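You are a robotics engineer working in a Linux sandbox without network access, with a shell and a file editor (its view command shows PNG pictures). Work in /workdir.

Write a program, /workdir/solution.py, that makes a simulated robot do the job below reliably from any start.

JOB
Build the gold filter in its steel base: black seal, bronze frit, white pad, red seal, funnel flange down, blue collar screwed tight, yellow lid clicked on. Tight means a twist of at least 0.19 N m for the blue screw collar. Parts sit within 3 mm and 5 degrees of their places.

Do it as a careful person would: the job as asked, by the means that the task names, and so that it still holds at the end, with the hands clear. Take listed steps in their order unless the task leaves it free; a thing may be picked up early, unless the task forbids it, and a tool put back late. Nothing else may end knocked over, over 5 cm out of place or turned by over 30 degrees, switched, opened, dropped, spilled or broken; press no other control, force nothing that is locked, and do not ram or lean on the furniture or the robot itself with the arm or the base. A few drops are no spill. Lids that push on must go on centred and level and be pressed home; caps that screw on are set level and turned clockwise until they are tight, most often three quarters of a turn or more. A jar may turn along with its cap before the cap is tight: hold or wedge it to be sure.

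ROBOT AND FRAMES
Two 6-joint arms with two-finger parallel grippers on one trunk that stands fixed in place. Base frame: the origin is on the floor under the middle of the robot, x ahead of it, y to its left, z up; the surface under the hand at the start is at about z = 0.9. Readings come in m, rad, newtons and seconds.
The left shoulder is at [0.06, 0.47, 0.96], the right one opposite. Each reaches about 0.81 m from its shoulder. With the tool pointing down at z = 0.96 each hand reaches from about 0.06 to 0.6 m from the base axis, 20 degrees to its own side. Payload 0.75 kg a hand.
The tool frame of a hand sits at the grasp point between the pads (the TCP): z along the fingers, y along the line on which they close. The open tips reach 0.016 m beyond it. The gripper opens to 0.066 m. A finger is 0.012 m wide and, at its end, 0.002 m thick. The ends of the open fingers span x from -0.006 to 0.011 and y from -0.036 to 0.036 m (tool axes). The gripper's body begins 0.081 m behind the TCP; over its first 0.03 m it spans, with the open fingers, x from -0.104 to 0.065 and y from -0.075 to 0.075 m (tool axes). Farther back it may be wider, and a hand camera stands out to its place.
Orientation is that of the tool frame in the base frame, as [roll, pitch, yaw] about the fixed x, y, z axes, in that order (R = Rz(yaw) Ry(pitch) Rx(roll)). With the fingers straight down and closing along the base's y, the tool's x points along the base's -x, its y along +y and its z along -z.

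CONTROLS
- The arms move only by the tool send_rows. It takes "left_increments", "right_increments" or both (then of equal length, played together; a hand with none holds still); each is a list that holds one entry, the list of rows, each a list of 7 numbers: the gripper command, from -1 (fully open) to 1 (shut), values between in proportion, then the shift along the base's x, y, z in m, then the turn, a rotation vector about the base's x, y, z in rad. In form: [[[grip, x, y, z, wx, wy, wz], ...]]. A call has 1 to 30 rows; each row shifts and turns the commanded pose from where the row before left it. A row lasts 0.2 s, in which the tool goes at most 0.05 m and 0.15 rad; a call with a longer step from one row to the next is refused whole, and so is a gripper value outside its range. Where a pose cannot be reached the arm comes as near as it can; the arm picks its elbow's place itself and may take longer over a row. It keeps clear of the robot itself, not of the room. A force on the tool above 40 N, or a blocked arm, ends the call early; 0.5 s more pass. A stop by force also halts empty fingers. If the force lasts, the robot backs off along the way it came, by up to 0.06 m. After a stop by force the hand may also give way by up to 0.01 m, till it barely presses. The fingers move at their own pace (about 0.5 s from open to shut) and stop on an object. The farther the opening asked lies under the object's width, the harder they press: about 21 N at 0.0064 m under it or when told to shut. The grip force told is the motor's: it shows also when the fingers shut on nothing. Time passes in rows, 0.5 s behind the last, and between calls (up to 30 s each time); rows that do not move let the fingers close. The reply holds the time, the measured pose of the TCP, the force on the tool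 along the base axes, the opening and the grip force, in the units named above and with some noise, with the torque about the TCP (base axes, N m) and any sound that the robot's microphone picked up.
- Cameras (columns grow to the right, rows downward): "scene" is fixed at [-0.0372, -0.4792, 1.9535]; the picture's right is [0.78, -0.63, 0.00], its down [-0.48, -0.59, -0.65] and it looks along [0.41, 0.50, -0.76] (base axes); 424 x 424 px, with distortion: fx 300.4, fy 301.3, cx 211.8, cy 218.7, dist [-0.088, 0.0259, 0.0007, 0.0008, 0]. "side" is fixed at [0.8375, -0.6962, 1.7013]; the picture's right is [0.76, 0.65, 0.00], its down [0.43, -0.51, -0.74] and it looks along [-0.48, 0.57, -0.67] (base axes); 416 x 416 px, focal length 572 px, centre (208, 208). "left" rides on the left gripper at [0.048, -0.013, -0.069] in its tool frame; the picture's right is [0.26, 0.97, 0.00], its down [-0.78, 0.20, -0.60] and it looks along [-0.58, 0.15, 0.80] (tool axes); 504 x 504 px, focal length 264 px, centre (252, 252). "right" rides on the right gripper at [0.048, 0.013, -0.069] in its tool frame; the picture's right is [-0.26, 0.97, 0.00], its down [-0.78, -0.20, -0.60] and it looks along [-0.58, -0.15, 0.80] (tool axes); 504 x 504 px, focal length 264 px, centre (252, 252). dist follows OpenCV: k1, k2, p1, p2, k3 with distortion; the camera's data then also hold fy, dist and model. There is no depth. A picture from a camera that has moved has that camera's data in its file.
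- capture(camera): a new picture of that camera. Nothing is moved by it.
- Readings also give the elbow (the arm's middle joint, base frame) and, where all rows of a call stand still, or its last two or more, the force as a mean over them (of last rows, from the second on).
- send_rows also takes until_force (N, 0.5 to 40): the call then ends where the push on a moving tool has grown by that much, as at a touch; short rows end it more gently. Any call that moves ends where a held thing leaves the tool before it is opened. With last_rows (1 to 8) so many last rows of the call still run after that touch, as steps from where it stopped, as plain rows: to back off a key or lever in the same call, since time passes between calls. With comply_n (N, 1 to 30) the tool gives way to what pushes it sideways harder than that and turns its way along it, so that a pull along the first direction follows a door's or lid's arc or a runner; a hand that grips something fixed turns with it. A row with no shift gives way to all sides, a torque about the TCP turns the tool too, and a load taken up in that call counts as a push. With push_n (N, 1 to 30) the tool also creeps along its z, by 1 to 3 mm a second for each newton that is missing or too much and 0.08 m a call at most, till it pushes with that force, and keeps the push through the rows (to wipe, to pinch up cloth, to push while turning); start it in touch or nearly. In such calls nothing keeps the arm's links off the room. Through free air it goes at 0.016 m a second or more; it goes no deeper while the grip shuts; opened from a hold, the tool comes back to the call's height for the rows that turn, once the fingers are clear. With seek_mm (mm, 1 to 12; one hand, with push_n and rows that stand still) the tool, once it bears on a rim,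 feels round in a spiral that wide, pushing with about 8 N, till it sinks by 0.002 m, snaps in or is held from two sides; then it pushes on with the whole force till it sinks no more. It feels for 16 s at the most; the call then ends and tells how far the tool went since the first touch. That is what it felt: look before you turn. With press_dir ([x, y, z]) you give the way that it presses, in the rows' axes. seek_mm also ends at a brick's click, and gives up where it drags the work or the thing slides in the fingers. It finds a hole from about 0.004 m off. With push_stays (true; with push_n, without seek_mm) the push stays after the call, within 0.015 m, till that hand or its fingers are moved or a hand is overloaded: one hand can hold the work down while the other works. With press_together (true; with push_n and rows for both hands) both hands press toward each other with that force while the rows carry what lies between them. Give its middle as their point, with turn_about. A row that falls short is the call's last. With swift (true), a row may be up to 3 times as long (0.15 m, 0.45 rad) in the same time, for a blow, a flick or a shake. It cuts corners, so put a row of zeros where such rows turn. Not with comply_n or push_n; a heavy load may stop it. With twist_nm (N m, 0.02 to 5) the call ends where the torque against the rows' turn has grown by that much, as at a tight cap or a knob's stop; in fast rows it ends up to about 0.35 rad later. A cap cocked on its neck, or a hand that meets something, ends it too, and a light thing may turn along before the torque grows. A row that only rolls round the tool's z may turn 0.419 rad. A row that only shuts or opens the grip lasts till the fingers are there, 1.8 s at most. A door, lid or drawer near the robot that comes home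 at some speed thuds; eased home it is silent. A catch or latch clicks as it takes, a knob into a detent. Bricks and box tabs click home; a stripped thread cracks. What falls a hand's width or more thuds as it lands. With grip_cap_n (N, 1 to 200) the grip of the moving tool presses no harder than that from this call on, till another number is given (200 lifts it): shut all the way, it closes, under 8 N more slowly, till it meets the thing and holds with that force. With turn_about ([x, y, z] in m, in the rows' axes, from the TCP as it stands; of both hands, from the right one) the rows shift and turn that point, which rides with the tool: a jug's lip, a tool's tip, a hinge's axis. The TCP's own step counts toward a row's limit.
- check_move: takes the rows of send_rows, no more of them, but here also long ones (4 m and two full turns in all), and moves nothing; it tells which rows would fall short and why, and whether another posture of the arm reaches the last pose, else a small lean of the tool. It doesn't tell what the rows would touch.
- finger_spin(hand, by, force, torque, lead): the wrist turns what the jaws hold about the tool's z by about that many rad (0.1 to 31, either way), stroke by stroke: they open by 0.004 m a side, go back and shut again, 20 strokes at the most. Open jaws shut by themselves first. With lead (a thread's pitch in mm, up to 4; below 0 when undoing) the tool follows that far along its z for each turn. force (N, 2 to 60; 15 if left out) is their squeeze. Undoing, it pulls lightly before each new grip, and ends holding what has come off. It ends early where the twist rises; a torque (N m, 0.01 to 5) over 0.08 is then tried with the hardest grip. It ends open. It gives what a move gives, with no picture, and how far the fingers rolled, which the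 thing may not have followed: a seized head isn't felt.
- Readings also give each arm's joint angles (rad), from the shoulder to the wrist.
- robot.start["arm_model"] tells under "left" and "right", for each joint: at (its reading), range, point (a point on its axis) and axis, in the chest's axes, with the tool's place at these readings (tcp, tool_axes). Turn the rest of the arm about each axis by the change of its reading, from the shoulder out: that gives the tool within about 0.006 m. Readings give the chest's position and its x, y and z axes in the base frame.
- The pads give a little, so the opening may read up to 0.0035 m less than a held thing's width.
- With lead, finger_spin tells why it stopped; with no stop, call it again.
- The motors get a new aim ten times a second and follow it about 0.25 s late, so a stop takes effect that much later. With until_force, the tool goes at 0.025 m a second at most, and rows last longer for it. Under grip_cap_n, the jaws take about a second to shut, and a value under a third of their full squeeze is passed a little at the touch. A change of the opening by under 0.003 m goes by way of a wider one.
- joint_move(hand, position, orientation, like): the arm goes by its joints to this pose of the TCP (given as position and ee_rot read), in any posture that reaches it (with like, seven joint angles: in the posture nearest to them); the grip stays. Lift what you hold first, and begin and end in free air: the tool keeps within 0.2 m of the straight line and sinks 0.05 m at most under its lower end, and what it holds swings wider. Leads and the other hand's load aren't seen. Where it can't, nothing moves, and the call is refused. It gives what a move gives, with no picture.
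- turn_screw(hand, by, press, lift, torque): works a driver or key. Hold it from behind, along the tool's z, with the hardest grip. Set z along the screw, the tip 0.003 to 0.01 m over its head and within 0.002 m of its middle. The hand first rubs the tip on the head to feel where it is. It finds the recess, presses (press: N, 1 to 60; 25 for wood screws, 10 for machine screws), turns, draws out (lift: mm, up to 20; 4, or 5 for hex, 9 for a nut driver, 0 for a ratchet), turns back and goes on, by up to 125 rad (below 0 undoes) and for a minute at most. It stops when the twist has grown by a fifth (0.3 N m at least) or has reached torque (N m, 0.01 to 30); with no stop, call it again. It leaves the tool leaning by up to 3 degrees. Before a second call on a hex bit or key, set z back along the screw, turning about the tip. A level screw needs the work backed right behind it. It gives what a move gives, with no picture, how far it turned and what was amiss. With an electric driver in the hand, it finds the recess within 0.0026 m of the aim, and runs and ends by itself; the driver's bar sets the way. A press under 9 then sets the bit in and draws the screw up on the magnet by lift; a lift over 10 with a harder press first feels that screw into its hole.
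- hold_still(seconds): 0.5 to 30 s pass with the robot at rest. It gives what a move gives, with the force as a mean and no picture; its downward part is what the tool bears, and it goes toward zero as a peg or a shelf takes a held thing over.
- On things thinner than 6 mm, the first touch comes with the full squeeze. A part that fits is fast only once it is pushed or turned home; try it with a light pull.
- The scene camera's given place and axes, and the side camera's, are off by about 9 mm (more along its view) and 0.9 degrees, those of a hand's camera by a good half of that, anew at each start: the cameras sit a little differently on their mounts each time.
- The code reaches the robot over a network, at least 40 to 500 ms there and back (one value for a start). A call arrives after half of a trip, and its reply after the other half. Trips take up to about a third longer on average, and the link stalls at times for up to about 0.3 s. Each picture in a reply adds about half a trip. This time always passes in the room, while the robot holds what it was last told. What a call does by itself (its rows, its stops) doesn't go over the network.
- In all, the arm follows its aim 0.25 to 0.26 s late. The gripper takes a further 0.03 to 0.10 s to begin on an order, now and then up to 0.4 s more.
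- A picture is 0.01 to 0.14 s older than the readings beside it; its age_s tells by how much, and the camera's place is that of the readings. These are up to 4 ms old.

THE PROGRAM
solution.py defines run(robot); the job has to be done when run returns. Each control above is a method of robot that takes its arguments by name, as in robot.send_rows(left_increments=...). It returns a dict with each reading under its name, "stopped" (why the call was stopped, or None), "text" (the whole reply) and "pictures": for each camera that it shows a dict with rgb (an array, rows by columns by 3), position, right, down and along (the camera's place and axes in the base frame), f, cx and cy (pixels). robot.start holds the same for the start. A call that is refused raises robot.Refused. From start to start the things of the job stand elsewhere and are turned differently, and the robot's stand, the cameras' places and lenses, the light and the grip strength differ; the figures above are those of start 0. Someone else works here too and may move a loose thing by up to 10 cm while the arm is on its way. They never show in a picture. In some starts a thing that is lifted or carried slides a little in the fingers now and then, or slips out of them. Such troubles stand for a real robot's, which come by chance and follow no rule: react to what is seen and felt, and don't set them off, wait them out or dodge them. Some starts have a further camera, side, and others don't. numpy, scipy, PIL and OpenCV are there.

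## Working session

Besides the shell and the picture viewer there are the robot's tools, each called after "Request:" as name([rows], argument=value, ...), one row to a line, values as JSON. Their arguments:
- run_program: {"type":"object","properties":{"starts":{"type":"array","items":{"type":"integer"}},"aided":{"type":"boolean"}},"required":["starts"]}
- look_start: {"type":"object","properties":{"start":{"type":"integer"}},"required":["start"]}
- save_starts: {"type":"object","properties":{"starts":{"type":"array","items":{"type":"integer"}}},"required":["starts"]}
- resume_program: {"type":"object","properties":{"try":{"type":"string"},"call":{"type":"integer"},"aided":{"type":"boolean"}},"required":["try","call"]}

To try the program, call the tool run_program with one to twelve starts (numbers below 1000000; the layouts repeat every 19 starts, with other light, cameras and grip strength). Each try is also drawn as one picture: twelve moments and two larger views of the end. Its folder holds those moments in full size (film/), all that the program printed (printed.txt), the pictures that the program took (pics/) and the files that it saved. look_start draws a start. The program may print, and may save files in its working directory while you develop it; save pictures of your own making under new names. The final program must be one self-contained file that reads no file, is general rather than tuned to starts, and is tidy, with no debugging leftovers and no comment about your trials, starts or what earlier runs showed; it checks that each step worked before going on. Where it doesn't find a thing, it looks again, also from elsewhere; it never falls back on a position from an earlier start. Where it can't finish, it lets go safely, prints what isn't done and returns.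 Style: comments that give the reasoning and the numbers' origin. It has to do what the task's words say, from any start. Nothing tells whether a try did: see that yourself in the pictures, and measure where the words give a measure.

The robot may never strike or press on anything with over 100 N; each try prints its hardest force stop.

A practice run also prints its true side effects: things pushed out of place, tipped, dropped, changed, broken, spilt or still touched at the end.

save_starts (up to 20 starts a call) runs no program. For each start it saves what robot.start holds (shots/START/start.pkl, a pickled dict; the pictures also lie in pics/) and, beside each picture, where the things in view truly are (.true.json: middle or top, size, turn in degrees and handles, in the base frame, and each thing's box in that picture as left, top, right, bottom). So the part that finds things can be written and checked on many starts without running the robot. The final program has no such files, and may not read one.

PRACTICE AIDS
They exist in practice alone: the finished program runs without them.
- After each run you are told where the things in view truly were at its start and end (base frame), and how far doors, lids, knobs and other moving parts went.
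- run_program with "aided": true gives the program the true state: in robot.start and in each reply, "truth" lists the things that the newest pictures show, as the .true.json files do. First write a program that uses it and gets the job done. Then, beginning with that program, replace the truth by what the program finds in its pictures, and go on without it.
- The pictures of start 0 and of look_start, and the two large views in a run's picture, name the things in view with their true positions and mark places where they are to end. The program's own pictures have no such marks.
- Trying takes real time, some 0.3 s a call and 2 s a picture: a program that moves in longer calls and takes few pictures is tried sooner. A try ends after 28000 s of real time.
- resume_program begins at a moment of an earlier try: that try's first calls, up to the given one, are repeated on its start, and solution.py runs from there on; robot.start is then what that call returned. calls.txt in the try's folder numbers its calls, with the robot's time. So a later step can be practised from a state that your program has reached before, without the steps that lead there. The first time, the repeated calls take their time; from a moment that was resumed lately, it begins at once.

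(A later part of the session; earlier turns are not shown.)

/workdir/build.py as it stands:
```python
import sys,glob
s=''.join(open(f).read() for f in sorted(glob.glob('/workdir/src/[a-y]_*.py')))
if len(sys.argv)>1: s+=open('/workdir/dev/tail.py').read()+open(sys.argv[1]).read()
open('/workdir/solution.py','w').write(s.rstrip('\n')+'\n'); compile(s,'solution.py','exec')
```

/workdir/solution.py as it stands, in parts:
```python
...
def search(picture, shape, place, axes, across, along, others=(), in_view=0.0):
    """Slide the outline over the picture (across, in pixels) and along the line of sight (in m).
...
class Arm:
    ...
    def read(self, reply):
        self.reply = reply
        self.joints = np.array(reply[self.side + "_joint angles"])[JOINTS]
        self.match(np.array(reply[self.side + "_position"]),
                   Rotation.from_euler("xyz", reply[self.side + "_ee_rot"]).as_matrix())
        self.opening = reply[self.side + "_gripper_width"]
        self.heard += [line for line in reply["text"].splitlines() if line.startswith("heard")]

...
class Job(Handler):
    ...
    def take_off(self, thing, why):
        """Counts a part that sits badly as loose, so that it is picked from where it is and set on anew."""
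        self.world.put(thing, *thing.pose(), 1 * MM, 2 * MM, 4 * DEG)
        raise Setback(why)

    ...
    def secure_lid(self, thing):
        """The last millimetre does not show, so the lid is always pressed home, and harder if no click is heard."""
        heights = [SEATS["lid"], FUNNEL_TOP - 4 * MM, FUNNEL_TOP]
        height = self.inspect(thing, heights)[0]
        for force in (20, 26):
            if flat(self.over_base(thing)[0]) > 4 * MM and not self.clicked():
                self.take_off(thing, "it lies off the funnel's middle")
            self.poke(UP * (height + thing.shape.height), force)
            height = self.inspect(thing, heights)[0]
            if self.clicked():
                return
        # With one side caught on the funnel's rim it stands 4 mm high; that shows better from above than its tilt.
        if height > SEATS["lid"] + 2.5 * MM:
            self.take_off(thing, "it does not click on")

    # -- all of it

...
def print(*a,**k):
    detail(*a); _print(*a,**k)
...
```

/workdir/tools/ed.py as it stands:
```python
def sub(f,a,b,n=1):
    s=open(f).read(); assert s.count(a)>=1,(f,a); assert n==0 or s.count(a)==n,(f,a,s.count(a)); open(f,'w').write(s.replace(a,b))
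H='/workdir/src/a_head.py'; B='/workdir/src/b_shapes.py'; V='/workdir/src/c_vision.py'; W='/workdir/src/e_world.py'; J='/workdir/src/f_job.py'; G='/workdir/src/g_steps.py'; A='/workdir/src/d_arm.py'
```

```bash
cd /workdir && cat src/c_vision.py
```

```text
# ---------------------------------------------------------------- pictures

FEATURES = np.array([[1 / 3, 1, 0.5], [1 / 3, -1, 0.5], [1 / 3, 0, -1]], np.float32)
WAYS = 16                        # edge directions told apart in the coarse search


def log_colour(rgb):
    # The 8 keeps the grain of dark pixels from passing for colour.
    return np.log(np.maximum(rgb, 0) + 8) @ FEATURES


class Picture:
    """One picture of a hand camera, with the joints and the opening at which it was taken."""

    def __init__(self, data, joints, opening):
        self.joints, self.opening = joints, opening
        self.f = data["f"]
        self.centre = np.array([data["cx"], data["cy"]]) - 0.5
        self.rgb = cv2.GaussianBlur(data["rgb"].astype(np.float32), (0, 0), 0.7)
        self.size = self.rgb.shape[0]
        self.colour = log_colour(cv2.GaussianBlur(self.rgb, (0, 0), 0.8))
        self.slope = [cv2.Sobel(self.colour, -1, *d) / 8 for d in ((1, 0), (0, 1))]
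        steps = self.contrast(self.rgb[:, 2:] - self.rgb[:, :-2]) / 2
        self.grain = max(float(np.median(steps)), 0.3)
        self.free = np.ones((self.size, self.size), np.uint8)
        self.eye, self.axes = np.zeros(3), np.eye(3)
        self.maps = {}

    @staticmethod
    def contrast(step):
        # Colour counts more than lightness: it has less grain, and shadows do not change it.
        return np.linalg.norm((step @ FEATURES) * np.float32([1, 1.2, 1.5]), axis=-1)

    def project(self, points):
        local = (points - self.eye) @ self.axes
        return local[..., :2] / np.maximum(local[..., 2:], 1e-3) * self.f + self.centre

    def rays(self, pixels):
        xy = (np.asarray(pixels, float) - self.centre) / self.f
        return unit(np.concatenate([xy, np.ones_like(xy[..., :1])], -1) @ self.axes.T)

    def within(self, mask, pixels):
        inside = (pixels.min(-1) > 3) & (pixels.max(-1) < self.size - 4)
        at = np.clip(pixels, 0, self.size - 1).round().astype(int)
        return inside & (mask[at[..., 1], at[..., 0]] > 0)

    def shows(self, pixels):
        """Which pixels lie in the picture and clear of the fingers."""
        return self.within(self.free, pixels)

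    def unmask(self):
        self.free[:] = 1
        self.maps.clear()

    def colour_at(self, pixels):
        at = np.clip(pixels, 0, self.size - 1).round().astype(int)
        return self.colour[at[..., 1], at[..., 0]]

    def nearest_edges(self, pixels, normals, reach, signs, tint, lenience=0.0):
        """For each point, how far along its normal the likeliest edge lies, and whether there is one.

        An edge across which the tint changes the wrong way counts by the lenience (0 to 1).
        """
        t = np.arange(-np.ceil(reach) - 1, np.ceil(reach) + 1.1, 0.5)
        across = (pixels[:, None] + normals[:, None] * t[:, None]).astype(np.float32)
        along = (normals[:, None, ::-1] * [-1, 1]).astype(np.float32)
        profile = sum(cv2.remap(self.rgb, across + k * along, None, cv2.INTER_CUBIC,
                                borderMode=cv2.BORDER_REPLICATE) for k in (-1.5, -0.5, 0.5, 1.5)) / 4
        slope = self.contrast(profile[:, 2:] - profile[:, :-2])
        before, here, after = slope[:, :-2], slope[:, 1:-1], slope[:, 2:]
        peak = (here >= before) & (here > after) & (here > 2 * self.grain) & (abs(t[2:-2]) <= reach)
        merit = peak * np.minimum(here, 15) * np.exp(-(t[2:-2] / reach) ** 2)
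        if tint is not None:
            tinted = log_colour(profile) @ np.float32(tint)
            merit *= np.where((tinted[:, :-4] - tinted[:, 4:]) * signs[:, None] >= 0, 1, lenience)
        best = (np.arange(len(pixels)), merit.argmax(1))
        bend = np.minimum(before - 2 * here + after, -1e-6)[best]
        offset = t[2:-2][best[1]] + 0.25 * (before - after)[best] / bend
        found = merit[best] > 0
        return np.where(found, offset, 0), found

    def edge_map(self, way, tint):
        """Between -100 and 100: how much each pixel is an edge facing this way. Clutter averages to 0."""
        key = (way if tint else way % (WAYS // 2), tint)
        if key not in self.maps:
            c, s = np.cos(2 * np.pi * way / WAYS).item(), np.sin(2 * np.pi * way / WAYS).item()
            du, dv = self.slope
            if tint:
                strength = -((du * c + dv * s) @ np.float32(tint)) / 0.12
            else:
                weight = np.float32([1, 4, 4])
                strength = (np.sqrt((du * c + dv * s) ** 2 @ weight) - np.sqrt((dv * c - du * s) ** 2 @ weight)) / 0.035
            self.maps[key] = np.pad((np.clip(strength, -1, 1) * 100 * self.free).round().astype(np.int8), self.size // 4)
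        return self.maps[key]


def covered(points, eye, solids):
    """Which points these hollow cylinders hide from the eye (all in their frame)."""
    margin = -0.3 * MM           # so that a surface does not hide the edges that lie on it
    ray = points - eye
    rise = np.where(abs(ray[:, 2]) < 1e-9, 1e-9, ray[:, 2])
    closest = -(ray[:, :2] @ eye[:2]) / np.maximum((ray[:, :2] ** 2).sum(1), 1e-12)
    hidden = np.zeros(len(points), bool)

    def radius(t):
        return np.linalg.norm(eye[:2] + ray[:, :2] * t[:, None], axis=1)

    for bore, outer, low, high in solids:
        a, b = (low - margin - eye[2]) / rise, (high + margin - eye[2]) / rise
        enter, leave = np.maximum(np.minimum(a, b), 0), np.minimum(np.maximum(a, b), 1)
        hidden |= ((enter < leave) & (radius(np.clip(closest, enter, leave)) < outer + margin)
                   & (np.maximum(radius(enter), radius(leave)) > (bore - margin if bore else -1)))
    return hidden


class Outline:
    """The edge points of a shape at a pose that the picture should show.

    change holds how far each moves along its normal, in pixels, for a shift of the shape
    and for a tilt about its own x and y. others are the (shape, place, axes) that may hide it.
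    """

    def __init__(self, picture, shape, place, axes, others=(), spacing=3.0):
        eye = (picture.eye - place) @ axes
        facing = np.arctan2(eye[1], eye[0])
        per_metre = picture.f / np.linalg.norm(eye) / spacing
        parts = []
        for r, z, half, kind in shape.rings + (shape.underside if eye[2] < 0 else []):
            half = half if eye[2] > z else -half         # from below, the halves of a circle change roles
            side = np.arccos(min(r / max(flat(eye), 1e-6), 1))
            first, span = {NEAR: (-side, 2 * side), FAR: (side, 2 * (np.pi - side)), ALL: (0, 2 * np.pi)}[half]
            count = int(min(r * span * per_metre, 10 * span))
            parts.append((facing + first + span * (np.arange(count) + 0.5) / max(count, 1), r, z, 0, kind))
        for r, low, high in shape.walls:
            side = np.arccos(min(r / max(flat(eye), 1e-6), 1))
            count = int(min((high - low) * per_metre * np.sin(side) * flat(eye) / np.linalg.norm(eye), 20))
            for turn in (-side, side):
                parts.append((np.full(count, facing + turn), r, np.linspace(low, high, count), 1, OUTLINE))
        table = np.vstack([np.stack(np.broadcast_arrays(*part, k), 1) for k, part in enumerate(parts)])
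        turn, r, z, upright, kind, group = table.T
        outward = np.stack([np.cos(turn), np.sin(turn), 0 * turn], 1)
        local = outward * r[:, None] + UP * z[:, None]
        tangent = np.where(upright[:, None] > 0, UP, np.cross(UP, outward)) @ axes.T
        arms = local @ axes.T
        points = place + arms

        # The plane through the eye and the edge gives the edge's normal in the picture.
        plane = np.cross(points - picture.eye, tangent)
        plane *= np.where((plane * (outward @ axes.T)).sum(1) < 0, -1, 1)[:, None]
        plane /= np.maximum(np.linalg.norm(plane @ picture.axes[:, :2], axis=1), 1e-12)[:, None]
        depth = (points - picture.eye) @ picture.axes[:, 2]
        shift = plane * (picture.f / np.maximum(depth, 1e-3))[:, None]
        pixels = picture.project(points)

        keep = depth > 0.02
        if not shape.clear:
            keep &= ~covered(local, eye, shape.solids)
        self.whole = int(keep.sum())
        keep &= picture.shows(pixels)
        for other, at, turned in others:
            keep &= ~covered((points - at) @ turned, (picture.eye - at) @ turned, other.solids)
        self.pixels = pixels[keep]
        self.normals = (plane @ picture.axes[:, :2])[keep]
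        self.change = np.hstack([shift, np.cross(arms, shift) @ axes[:, :2]])[keep]
        self.signs = kind[keep] * (shape.tint is not None)
        self.groups = group[keep].astype(int)


def search(picture, shape, place, axes, across, along, others=(), in_view=0.0):
    """Slide the outline over the picture (across, in pixels) and along the line of sight (in m).

    Returns the best mean edge strength (1 at most) and the place that gave it.
    """
    middle = shape.to_middle(axes)
    sight = place + middle - picture.eye
    distance = np.linalg.norm(sight)
    step = distance ** 2 / (picture.f * max(shape.radius, shape.height / 2))   # one pixel of size
    steps = int(along / step + 0.5)
    w, pad = int(np.ceil(across)), picture.size // 4
    best = (-1.0, place)
    for k in range(-steps, steps + 1):
        scale = 1 + k * step / distance
        line = Outline(picture, shape, picture.eye + sight * scale - middle, axes, others)
        if len(line.pixels) < max(12, in_view * line.whole):
            continue
        ways = np.round(np.arctan2(line.normals[:, 1], line.normals[:, 0]) / (2 * np.pi) * WAYS).astype(int)
        total = np.zeros((2 * w + 1, 2 * w + 1), np.int32)
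        for (u, v), way, sign in zip(line.pixels.round().astype(int) + pad, ways, line.signs):
            way = (way + (WAYS // 2 if sign < 0 else 0)) % WAYS
            total += picture.edge_map(way, shape.tint if sign else None)[v - w:v + w + 1, u - w:u + w + 1]
        v, u = np.unravel_index(total.argmax(), total.shape)
        score = total[v, u] / len(line.pixels) / 100
        if score > best[0]:
            ray = picture.rays(picture.project(place + middle) + (u - w, v - w))
            best = (float(score), picture.eye + ray * distance * scale - middle)
    return best


def tilted(axes, tilt):
    return axes @ rot([tilt[0], tilt[1], 0])


def all_round(tilt, count):
    return [rot(rot(UP * turn)[:, 0] * tilt * DEG) for turn in np.linspace(0, 2 * np.pi, count, endpoint=False)]


# The axes of a part for each way in which it may lie. A fit finds its own way over the 8 degrees or so between them.
UPRIGHT = [np.eye(3)]
LEANING = UPRIGHT + all_round(12, 6) + all_round(25, 10) + all_round(40, 12)
ANY_WAY = LEANING + all_round(90, 24) + [axes * (1, -1, -1) for axes in LEANING]


def restful(axes):
    """Whether a part can lie like this with nothing to lean on."""
    return max(abs(axes[2, 2]), flat(axes[:, 2])) > np.cos(6 * DEG)


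def robust_step(change, offsets, prior, pull, scale):
    """Least squares with a prior, in which stray edges lose their say (Cauchy weights)."""
    step = np.zeros(change.shape[1])
    for _ in range(4):
        weight = 1 / (1 + ((offsets - change @ step) / scale) ** 2) / max(scale, 0.6) ** 2
        information = change.T @ (change * weight[:, None]) + prior
        step = np.linalg.solve(information, change.T @ (weight * offsets) - prior @ pull)
    return step, information


class Fit:
    """Refines a pose on the picture's edges, from a start near it and under a prior about (place, axes).

    Gives the correction (shift, tilt), its covariance, the count and the share of the outline's points that are in view,
    and the support: the share of those that lie on an edge.
    """

    def __init__(self, picture, shape, place, axes, covariance, start, others, lenience):
        self.correction, self.covariance = np.array(start, float), covariance
        self.support = self.count = self.in_view = self.surprise = 0.0
        # Blur and shading move each edge as a whole by some 0.3 pixels: that is estimated along.
        edges = len(shape.rings + shape.underside) + 2 * len(shape.walls)
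        prior = np.eye(5 + edges) / 0.3 ** 2
        prior[:5, :5] = np.linalg.inv(covariance)
        for reach in (3.5, 3, 2, 2, 1.5):
            self.place, self.axes = place + self.correction[:3], tilted(axes, self.correction[3:])
            line = Outline(picture, shape, self.place, self.axes, others)
            if len(line.pixels) < 12:
                return
            offsets, found = picture.nearest_edges(line.pixels, line.normals, reach, line.signs, shape.tint, lenience)
            change = np.hstack([line.change, np.eye(edges)[line.groups]])
            step, information = robust_step(change[found], offsets[found], prior,
                                            np.r_[self.correction, np.zeros(edges)], reach / 3)
            self.correction += step[:5]
        self.place, self.axes = place + self.correction[:3], tilted(axes, self.correction[3:])
        self.covariance = np.linalg.inv(information)[:5, :5]
        self.count, self.in_view = len(found), len(found) / line.whole
        self.support = float(np.mean(found & (abs(offsets - line.change @ step[:5]) < 0.9)))
        self.surprise = float(np.sqrt(self.correction @ prior[:5, :5] @ self.correction))

    def merit(self, in_view=0.0):
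        """The support, less a little for straying from the expected pose; 0 if it strays far or shows too little."""
        return self.support - 0.01 * self.surprise if self.in_view > in_view and self.surprise < 6 else 0.0


def face_colour(picture, shape, place, axes, others=()):
    """The median colour of a shape's top side, or None if too little of it is in view."""
    turn = np.linspace(0, 2 * np.pi, 40, endpoint=False)
    radius, height = shape.face
    points = place + (radius * np.stack([np.cos(turn), np.sin(turn), 0 * turn], 1) + UP * height) @ axes.T
    pixels = picture.project(points)
    keep = picture.shows(pixels)
    for other, at, turned in others:
        keep &= ~covered((points - at) @ turned, (picture.eye - at) @ turned, other.solids)
    return np.median(picture.colour_at(pixels[keep]), 0) if keep.sum() >= 8 else None


def find_bench(picture):
    """The bench's colour and the area that it spans: the convex hull of the large beige patches."""
    colours = picture.colour[::4, ::4][picture.free[::4, ::4] > 0]
    colours = colours[colours[:, 0] > np.percentile(colours[:, 0], 35)]
    colours = colours[colours[:, 2] < np.median(colours[:, 2]) + 0.45]           # not the lid or the frit
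    bench = np.median(colours[colours[:, 2] > np.percentile(colours[:, 2], 90) - 0.08], 0)
    beige = np.all(abs(picture.colour - bench) < (0.45, 0.06, 0.08), -1) * picture.free
    beige = cv2.morphologyEx(beige, cv2.MORPH_OPEN, np.ones((9, 9), np.uint8))
    _, labels, stats, _ = cv2.connectedComponentsWithStats(beige)
    large = np.flatnonzero(stats[1:, cv2.CC_STAT_AREA] > 1500) + 1
    area = np.zeros_like(beige)
    if len(large):
        cv2.fillConvexPoly(area, cv2.convexHull(cv2.findNonZero(np.isin(labels, large).astype(np.uint8))), 1)
    return bench, area


def bare_bench(picture):
    """The part of the bench that has no edges on it. Glare changes its colour too, but by under 0.08 to a pixel."""
    edges = np.hypot(*(np.linalg.norm(slope, axis=-1) for slope in picture.slope)) > 0.08
    return find_bench(picture)[1] * picture.free * (1 - cv2.dilate(edges.astype(np.uint8), np.ones((5, 5), np.uint8)))


def find_post(picture):
    """The near corner of the hood's left post: it stands out by 0.07 m where the dark worktop behind the bench ends."""
    ground = np.stack(np.mgrid[0.35:0.75:0.003, -0.15:0.55:0.003], -1)
    pixels = picture.project(np.insert(ground, 2, BENCH, -1))
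    dark = picture.shows(pixels) & (picture.colour_at(pixels)[..., 0] < find_bench(picture)[0][0] - 0.75)
    dark = cv2.morphologyEx(dark.astype(np.uint8), cv2.MORPH_OPEN, np.ones((7, 7), np.uint8))
    count, labels, stats, _ = cv2.connectedComponentsWithStats(dark)
    if count < 2:
        return None
    worktop = ground[labels == stats[1:, cv2.CC_STAT_AREA].argmax() + 1]
    return worktop[(worktop @ (-1, 1)).argmax()] - (0.07, 0)


def in_range(colour, shape):
    return np.all((colour > shape.colour[:, 0]) & (colour < shape.colour[:, 1]), -1)


def candidates(picture, shape, level, lies):
    """(place, axes) on the bench, at about this level, at which a shape's outline and colour show: best first."""
    def on_ray(ray, axes):
        return picture.eye + ray * (level + shape.sag(axes) - picture.eye[2]) / ray[2]

    def best_of(starts, *reach, in_view):
        return max(((*search(picture, shape, middle - shape.to_middle(axes), axes, *reach, in_view=in_view), axes)
                    for middle, axes in starts), key=lambda pose: pose[0])

    bench, area = find_bench(picture)
    likeness = shape.likeness * (1 if lies is UPRIGHT else 0.75)     # what leans on something is partly hidden by it
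    coloured = in_range(picture.colour - bench, shape) * picture.free * area
    tile = 36
    found = []
    for v in range(tile // 2, picture.size, tile):
        for u in range(tile // 2, picture.size, tile):
            ray = picture.rays((u, v))
            if ray[2] > -0.4:
                continue
            distance = np.linalg.norm(on_ray(ray, np.eye(3)) - picture.eye)
            size = shape.radius * picture.f / distance
            w = int(size) + tile // 2
            if coloured[max(v - w, 0):v + w, max(u - w, 0):u + w].sum() < 0.4 * size ** 2:
                continue
            # An arm that has seen nothing yet may misjudge the distance by a tenth.
            score, place, axes = best_of([(on_ray(ray, axes), axes) for axes in lies if restful(axes)],
                                         tile // 2 + 1, 0.1 * distance, in_view=0.5)
            if score < 0.6 * likeness:
                continue
            middle = place + shape.to_middle(axes)
            score, place, axes = best_of([(middle, axes) for axes in lies], 4, 0.05 * distance, in_view=0.7)
            colour = face_colour(picture, shape, place, axes)
            foot = np.clip(picture.project(place), 0, picture.size - 1).astype(int)
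            if score > likeness and colour is not None and in_range(colour - bench, shape) and area[foot[1], foot[0]]:
                found.append((score, place, axes))
    return [pose for _, *pose in sorted(found, key=lambda item: -item[0])]


# ---------------------------------------------------------------- the fingers in the picture

def finger_points(corners, side, opening):
    """Points of one finger (mm; y counts from its inner face) in the tool frame."""
    points = np.array(corners, float) * MM
    points[:, 1] = side * (points[:, 1] + opening / 2)
    return points


# Corners of a finger in the tool frame, fitted to its edges at six openings.
TIP_NEAR, TIP_OUTER, TIP_FAR = (8.4, 0, 16), (8.4, 1.7, 16), (-1.4, 0, 15.7)
ROOT_FAR, ROOT_OUTER = (-14.25, 3.55, -20), (15.5, 17.75, -20)
FINGER_HULL = [TIP_NEAR, TIP_OUTER, TIP_FAR, (-1.4, 2, 16), ROOT_OUTER, (17, 0, -20),
               (-30, 6, -62), (-30, 38, -62), (26, 40, -55), (26, 0, -55)]


def tip_corners(opening):
    return np.vstack([finger_points([TIP_NEAR, TIP_FAR], side, opening) for side in (1, -1)])


def mask_fingers(picture, mount):
    """Marks the pixels that the fingers may cover."""
    picture.eye, picture.axes = mount
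    for side in (1, -1):
        hull = cv2.convexHull(picture.project(finger_points(FINGER_HULL, side, picture.opening)).round().astype(np.int32))
        cv2.fillConvexPoly(picture.free, hull, 0)
    picture.free = cv2.erode(picture.free, np.ones((7, 7), np.uint8))


def fit_mount(pictures, eye, axes):
    """The camera's true place and axes in the tool frame, from the edges of the open fingers in its pictures."""
    picture = pictures[0]
    points, lines = [], []
    for side in (1, -1):
        inside = finger_points([(2, 6, -10)], side, picture.opening)[0]
        for a, b, count in ((TIP_NEAR, TIP_FAR, 8), (TIP_FAR, ROOT_FAR, 24), (TIP_OUTER, ROOT_OUTER, 24)):
            a, b = finger_points([a, b], side, picture.opening)
            points += list(np.linspace(a, b, count + 2)[1:-1])
            lines += [(b - a) * np.sign(np.cross(a - eye, b - a) @ (a - inside))] * count
    points = np.array(points)

    def edges(moved):
        picture.eye, picture.axes = eye + moved[:3], rot(moved[3:]) @ axes
        rays = points - picture.eye
        plane = np.cross(rays, lines)
        plane /= np.linalg.norm(plane @ picture.axes[:, :2], axis=1)[:, None]
        shift = plane * (picture.f / (rays @ picture.axes[:, 2]))[:, None]
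        return picture.project(points), plane @ picture.axes[:, :2], -np.hstack([shift, np.cross(rays, shift)])

    # Try every offset up to 18 mm for the one that has dark fingers inside the edges and light outside.
    normals = edges(np.zeros(6))[1]
    grid = np.mgrid[-18:18.1:1.5, -18:18.1:1.5, -18:18.1:1.5].reshape(3, -1).T * MM
    pixels = picture.project(points - grid[:, None])
    score = sum(np.clip(p.colour_at(pixels + 4 * normals)[..., 0] - p.colour_at(pixels - 4 * normals)[..., 0], -1, 1).sum(1)
                for p in pictures)
    moved = np.r_[grid[score.argmax()], 0, 0, 0]
    prior = np.diag(np.repeat([1 / (5 * MM), 1 / (0.35 * DEG)], 3) ** 2)    # the mount's scatter
    for reach in (7, 6, 4, 3, 2, 2, 1.5):
        pixels, normals, change = edges(moved)
        offsets, found = map(np.concatenate, zip(*(
            p.nearest_edges(pixels, normals, reach, np.ones(len(pixels)), (-1, 0, 0)) for p in pictures)))
        moved += robust_step(np.tile(change, (len(pictures), 1))[found], offsets[found], prior, moved, reach / 3)[0]
    return eye + moved[:3], rot(moved[3:]) @ axes
```

```bash
cd /workdir && python - <<'E'
exec(open('/workdir/tools/ed.py').read())
sub(G,'''            self.take_off(thing, "it does not click on")
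''','''            self.take_off(thing, "it does not click on")
        print("lid: it is pressed down to its height, but no click was heard")
''')
E
python build.py && python - <<'E'
import ast,re,collections
s=open('/workdir/solution.py').read(); t=ast.parse(s)
print(len(s.split('\n')),'lines; longest',max(map(len,s.split('\n'))))
words=collections.Counter(re.findall(r'[A-Za-z_]\w*',re.sub(r'#.*','',s)))
for n in ast.walk(t):
    if isinstance(n,(ast.FunctionDef,ast.ClassDef)) and words[n.name]<2: print('unused def',n.name)
    if isinstance(n,ast.Attribute) and isinstance(n.ctx,ast.Store) and words[n.attr]<2: print('unused attr',n.attr)
    if isinstance(n,ast.Name) and isinstance(n.ctx,ast.Store) and words[n.id]<2: print('unused name',n.id)
    if isinstance(n,ast.FunctionDef):
        used={x.id for x in ast.walk(n) if isinstance(x,ast.Name) and isinstance(x.ctx,ast.Load)}
        for a in n.args.args+n.args.kwonlyargs:
            if a.arg not in used and a.arg!='self': print('unused arg',n.name,a.arg)
        for x in ast.walk(n):
            if isinstance(x,ast.Name) and isinstance(x.ctx,ast.Store) and x.id not in used and x.id!='_': print('unused local',n.name,x.id)
for i,l in enumerate(s.split('\n')):
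    if len(l)>125: print('long',i+1,len(l))
    if re.search(r'\b(trial|tries|runs?|starts? \d|earlier|truth|debug|open\()',l) and '#' in l: print(i+1,l.strip())
E
python -m pyflakes solution.py 2>&1 | head; grep -n "open(\|pickle\|import " solution.py
```

```text
1952 lines; longest 126
unused def run
long 1284 126
python3.13: No module named pyflakes
8:import copy
10:import cv2
11:import numpy as np
12:from scipy.spatial.transform import Rotation
```

```bash
cd /workdir && awk 'length>125 {print FILENAME": "FNR": "length": "$0}' src/*.py solution.py; wc -l solution.py; ls runs | tail -5
```

```text
src/f_job.py: 256: 126:         """Finds how a fallen part lies, from two sides: in one picture, its mirror image about the line of sight fits too."""
solution.py: 1284: 126:         """Finds how a fallen part lies, from two sides: in one picture, its mirror image about the line of sight fits too."""
1951 solution.py
063_start13013
063_start6006
063_start7007
063_start8008
063_start9009
```

```bash
cd /workdir && python - <<'EOF'
exec(open('/workdir/tools/ed.py').read())
sub(J, '"""Finds how a fallen part lies, from two sides: in one picture, its mirror image about the line of sight fits too."""', '"""Finds how a fallen part lies, from two sides: in one picture its mirror image about the sight line fits too."""')
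EOF
python build.py && awk 'length>125 {print FILENAME": "FNR": "length}' solution.py; python -m py_compile solution.py && sed -n 1,140p solution.py
```

```text
"""Assemble the gold filter in its steel base with two soft-jointed arms.

The joint readings put the hand millimetres and degrees from where it is, and the discs
have under a millimetre of play in the well. So all is steered by the hand cameras: every
part is a body of revolution whose outline is fitted to the picture, and one Kalman filter
turns these fits into the places of the parts and the errors of the joints.
"""
import copy

import cv2
import numpy as np
from scipy.spatial.transform import Rotation

MM = 0.001
DEG = np.pi / 180
BENCH = 0.9                      # height of the bench, from the task's description
UP = np.array([0.0, 0.0, 1.0])


class Trouble(Exception):
    """A step failed in a way that trying again does not mend."""


class Setback(Exception):
    """A step failed, but the part can be looked for and the step begun anew."""


def rot(vector):
    return cv2.Rodrigues(np.asarray(vector, float))[0]


def rotvec(R):
    return Rotation.from_matrix(R).as_rotvec()


def unit(v):
    return v / np.linalg.norm(v, axis=-1, keepdims=True)


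def flat(v):
    """Length of the level part of a vector."""
    return float(np.hypot(v[0], v[1]))


def swing(a, b):
    """Rotation vector of the shortest turn from direction a to direction b."""
    cross = np.cross(a, b)
    sine = np.linalg.norm(cross)
    return cross * (np.arctan2(sine, a @ b) / max(sine, 1e-12))


def angle(a, b):
    return float(np.linalg.norm(swing(a, b)))


def tool_axes(heading, tilt):
    """Fingers down, then tilted about their closing line to point along the heading."""
    return rot(UP * heading) @ rot([0, -tilt, 0]) @ np.diag([-1.0, 1.0, -1.0])


# ---------------------------------------------------------------- the parts

NEAR, FAR, ALL = 1, -1, 0        # which half of a circle, seen from the camera
OUTLINE, HOLE, CREASE = 1, -1, 0  # the part lies inside an edge, outside it, or on both sides


class Shape:
    """A body of revolution, given in mm from the middle of its underside.

    rings: circular edges (radius, height, half, kind) as seen from above; underside: those that show only from below;
    walls: upright outlines (radius, from, to); solids: hollow cylinders that hide things (bore, radius, from, to);
    face: a circle at its top side.
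    Colours are (lightness, red - green, yellow - blue) in log units, less those of the bench:
    colour holds their lower and upper bounds on the face, tint the way in which the part
    stands out from whatever is behind it.
    """

    def __init__(self, radius, height, rings, walls, solids, face, colour, tint, underside=(), clear=False):
        self.radius, self.height = radius * MM, height * MM
        self.rings, self.underside = ([(r * MM, z * MM, half, kind) for r, z, half, kind in each]
                                      for each in (rings, underside))
        self.walls = np.array(walls, float) * MM
        self.solids = np.array(solids, float) * MM
        self.face = np.array(face, float) * MM
        self.colour = np.array(colour, float)
        self.tint, self.clear = tint, clear
        self.held = self
        # The edge strength that makes a candidate: steel and clear plastic show fainter edges.
        self.likeness = 0.6 if height > 30 else 0.88

    def to_middle(self, axes):
        """From the middle of its underside to its very middle."""
        return axes[:, 2] * self.height / 2

    def sag(self, axes):
        """How far its lowest point lies under its middle."""
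        return abs(axes[2, 2]) * self.height / 2 + flat(axes[:, 2]) * self.radius

    def carrying(self, other, height):
        """This shape, partly hidden by another one that sits on its axis at this height."""
        laden = copy.copy(self)
        laden.solids = np.vstack([self.solids, other.solids + (0, 0, height, height)])
        return laden


def disc(radius, height, bore, colour, tint):
    rings = [(radius, height, FAR, OUTLINE), (radius, 0, NEAR, OUTLINE)]
    creases = [(radius, height, NEAR, CREASE)]
    if bore:
        rings += [(bore, height, NEAR, HOLE), (bore, 0, FAR, HOLE)]
        creases += [(bore, height, FAR, CREASE)]
    body = ([], [(bore, radius, 0, height)], (16 if bore else 12, height), colour)
    shape = Shape(radius, height, rings, *body, tint)
    # From as near as in the fingers, the edges of its top side show too, and must not be taken for the outline.
    shape.held = Shape(radius, height, rings + creases, *body, tint)
    # The well's wall mirrors a disc that lies in it, so there its edges are sought without regard to its tint.
    shape.sunk = Shape(radius, height, rings, *body, None)
    return shape


# The edges as they show in close views from several sides (light parts look a little larger than dark ones).
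SHAPES = {
    "black seal": disc(18.28, 3, 13.35, [(-1.6, -0.5), (-0.2, 0.08), (-0.4, -0.05)], (-1.2, 0, 0)),
    "bronze frit": disc(18.57, 4, 0, [(-1.1, -0.2), (0.16, 0.4), (0.3, 0.85)], (-0.2, 0.7, 0.7)),
    "white pad": disc(18.72, 2, 0, [(0.08, 0.8), (-0.18, 0.04), (-0.4, -0.06)], (2.0, 0, 0)),
    "red seal": disc(18.28, 3, 13.35, [(-1.0, 0.0), (0.45, 1.2), (0.0, 0.65)], (0, 1.4, 0)),
    "base": Shape(50, 60,
                  [(49.25, 24, FAR, CREASE), (49.35, 24.4, NEAR, CREASE), (50, 2.5, NEAR, CREASE),
                   (23.1, 28, NEAR, CREASE), (22.65, 60.2, FAR, CREASE), (20.7, 60, NEAR, CREASE),
                   (19.25, 58.6, ALL, CREASE), (19.25, 44.1, FAR, CREASE), (3.9, 44.1, ALL, CREASE)],
                  [(50, 4, 21), (23.1, 30, 43)],
                  [(0, 49, 0, 24), (0, 22.9, 0, 44), (19.25, 22.8, 44, 58.5), (20.6, 22.5, 58, 60)],
                  (42, 24), [(-0.7, 0.6), (-0.15, 0.02), (-0.35, -0.09)], None),
    "funnel": Shape(22.5, 60,
                    [(19.9, 60, FAR, OUTLINE), (20, 59.8, NEAR, CREASE), (16.95, 60, ALL, CREASE),
                     (22.5, 8.3, FAR, OUTLINE), (22.5, 4.9, NEAR, OUTLINE),
                     (14.6, 8.9, NEAR, HOLE), (14.6, 4.5, FAR, HOLE)],
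                    [(20, 25, 57)], [(0, 20, 4, 60)],
                    (18.5, 8), [(-0.4, 0.3), (-0.15, 0.02), (-0.3, -0.09)], (0, -3, -8), clear=True),
    "collar": Shape(28.5, 20,
```

```bash
cd /workdir && grep -n "truth\|open(\|pickle\|json\|imwrite\|savez\|import " solution.py; tail -90 solution.py
```

```text
8:import copy
10:import cv2
11:import numpy as np
12:from scipy.spatial.transform import Rotation
        """The last millimetre does not show, so the lid is always pressed home, and harder if no click is heard."""
        heights = [SEATS["lid"], FUNNEL_TOP - 4 * MM, FUNNEL_TOP]
        height = self.inspect(thing, heights)[0]
        for force in (20, 26):
            if flat(self.over_base(thing)[0]) > 4 * MM and not self.clicked():
                self.take_off(thing, "it lies off the funnel's middle")
            self.poke(UP * (height + thing.shape.height), force)
            height = self.inspect(thing, heights)[0]
            if self.clicked():
                return
        # With one side caught on the funnel's rim it stands 4 mm high; that shows better from above than its tilt.
        if height > SEATS["lid"] + 2.5 * MM:
            self.take_off(thing, "it does not click on")
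        print("lid: it is pressed down to its height, but no click was heard")

    # -- all of it

    def recover(self, thing):
        """Frees the hand after a setback, unless it is only the base that has to be looked for."""
        if thing.holder is not self.arm:
            self.arm.set_grip(OPEN)
        elif self.arm.width is None:
            self.arm.set_grip(OPEN)
            thing.lose()
        elif flat(self.over_base(thing)[0]) < 0.01 and self.height(thing) < WAYS_IN[thing.name][1] - 4 * MM:
            self.let_go(thing, SEATS[thing.name])
        elif self.base.known:
            self.put_back(thing)

    def locate(self, thing):
        """Looks for the base and for a part, if they are lost. A part that is not on the bench may be on the base."""
        if not self.base.known and not self.find_again(self.base):
            raise Setback("the base is not to be seen")
        if not thing.known and not self.find_again(thing):
            self.expect(thing, SEATS[thing.name])
            self.reach_over(UP * (WAYS_IN[thing.name][1] - 0.01))

    def install(self, thing):
        set_on, secure = {"funnel": (self.set_funnel, self.secure_funnel), "collar": (self.set_collar, self.secure_collar),
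                          "lid": (self.set_lid, self.secure_lid)}.get(thing.name, (self.set_disc, self.secure_disc))
        lowest, entry = WAYS_IN[thing.name]
        heights = (lowest, entry + 0.02)
        for attempt in range(12):
            try:
                if attempt:
                    self.recover(thing)
                self.locate(thing)
                if thing.holder is None:
                    self.pick(thing, heights)
                if thing.holder is not self.base:
                    set_on(thing, self.carry(thing, heights))
                secure(thing)
                return
            except Setback as setback:
                print(f"{thing.name}: {setback}; trying again")
        raise Trouble(f"the {thing.name} could not be put in place")

    def finish(self):
        """Sets down what a hand still holds, and takes the hands clear."""
        for thing in self.things.values():
            if thing.holder in self.arms and thing.holder.width is not None:
                self.call(thing.holder)
                try:
                    self.put_back(thing)
                except Setback:
                    self.arm.press(2, 30)        # then straight down, onto whatever is under it
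        self.arm.set_grip(OPEN)
        self.park()


def tight(twists):
    """The joints stick and slip, so one high reading proves little: it takes three, or two if one is twice the need."""
    firm = [twist for twist in twists if twist > TIGHT + TWIST_FRICTION]
    return len(firm) >= 3 or (len(firm) == 2 and max(firm) > 2 * TIGHT + TWIST_FRICTION)


def run(robot):
    job = Job(robot)
    waiting = list(SEATS)
    try:
        job.survey()
        while waiting:
            job.install(job.things[waiting[0]])
            waiting.pop(0)
    except Exception as trouble:         # whatever it was, the hands still have to let go and get clear
        print(f"Stopped: {trouble}. Not done: {', '.join(waiting)}.")
    try:
        job.finish()
    except (Trouble, Setback) as trouble:
        print(f"The hand could not be parked: {trouble}.")
```

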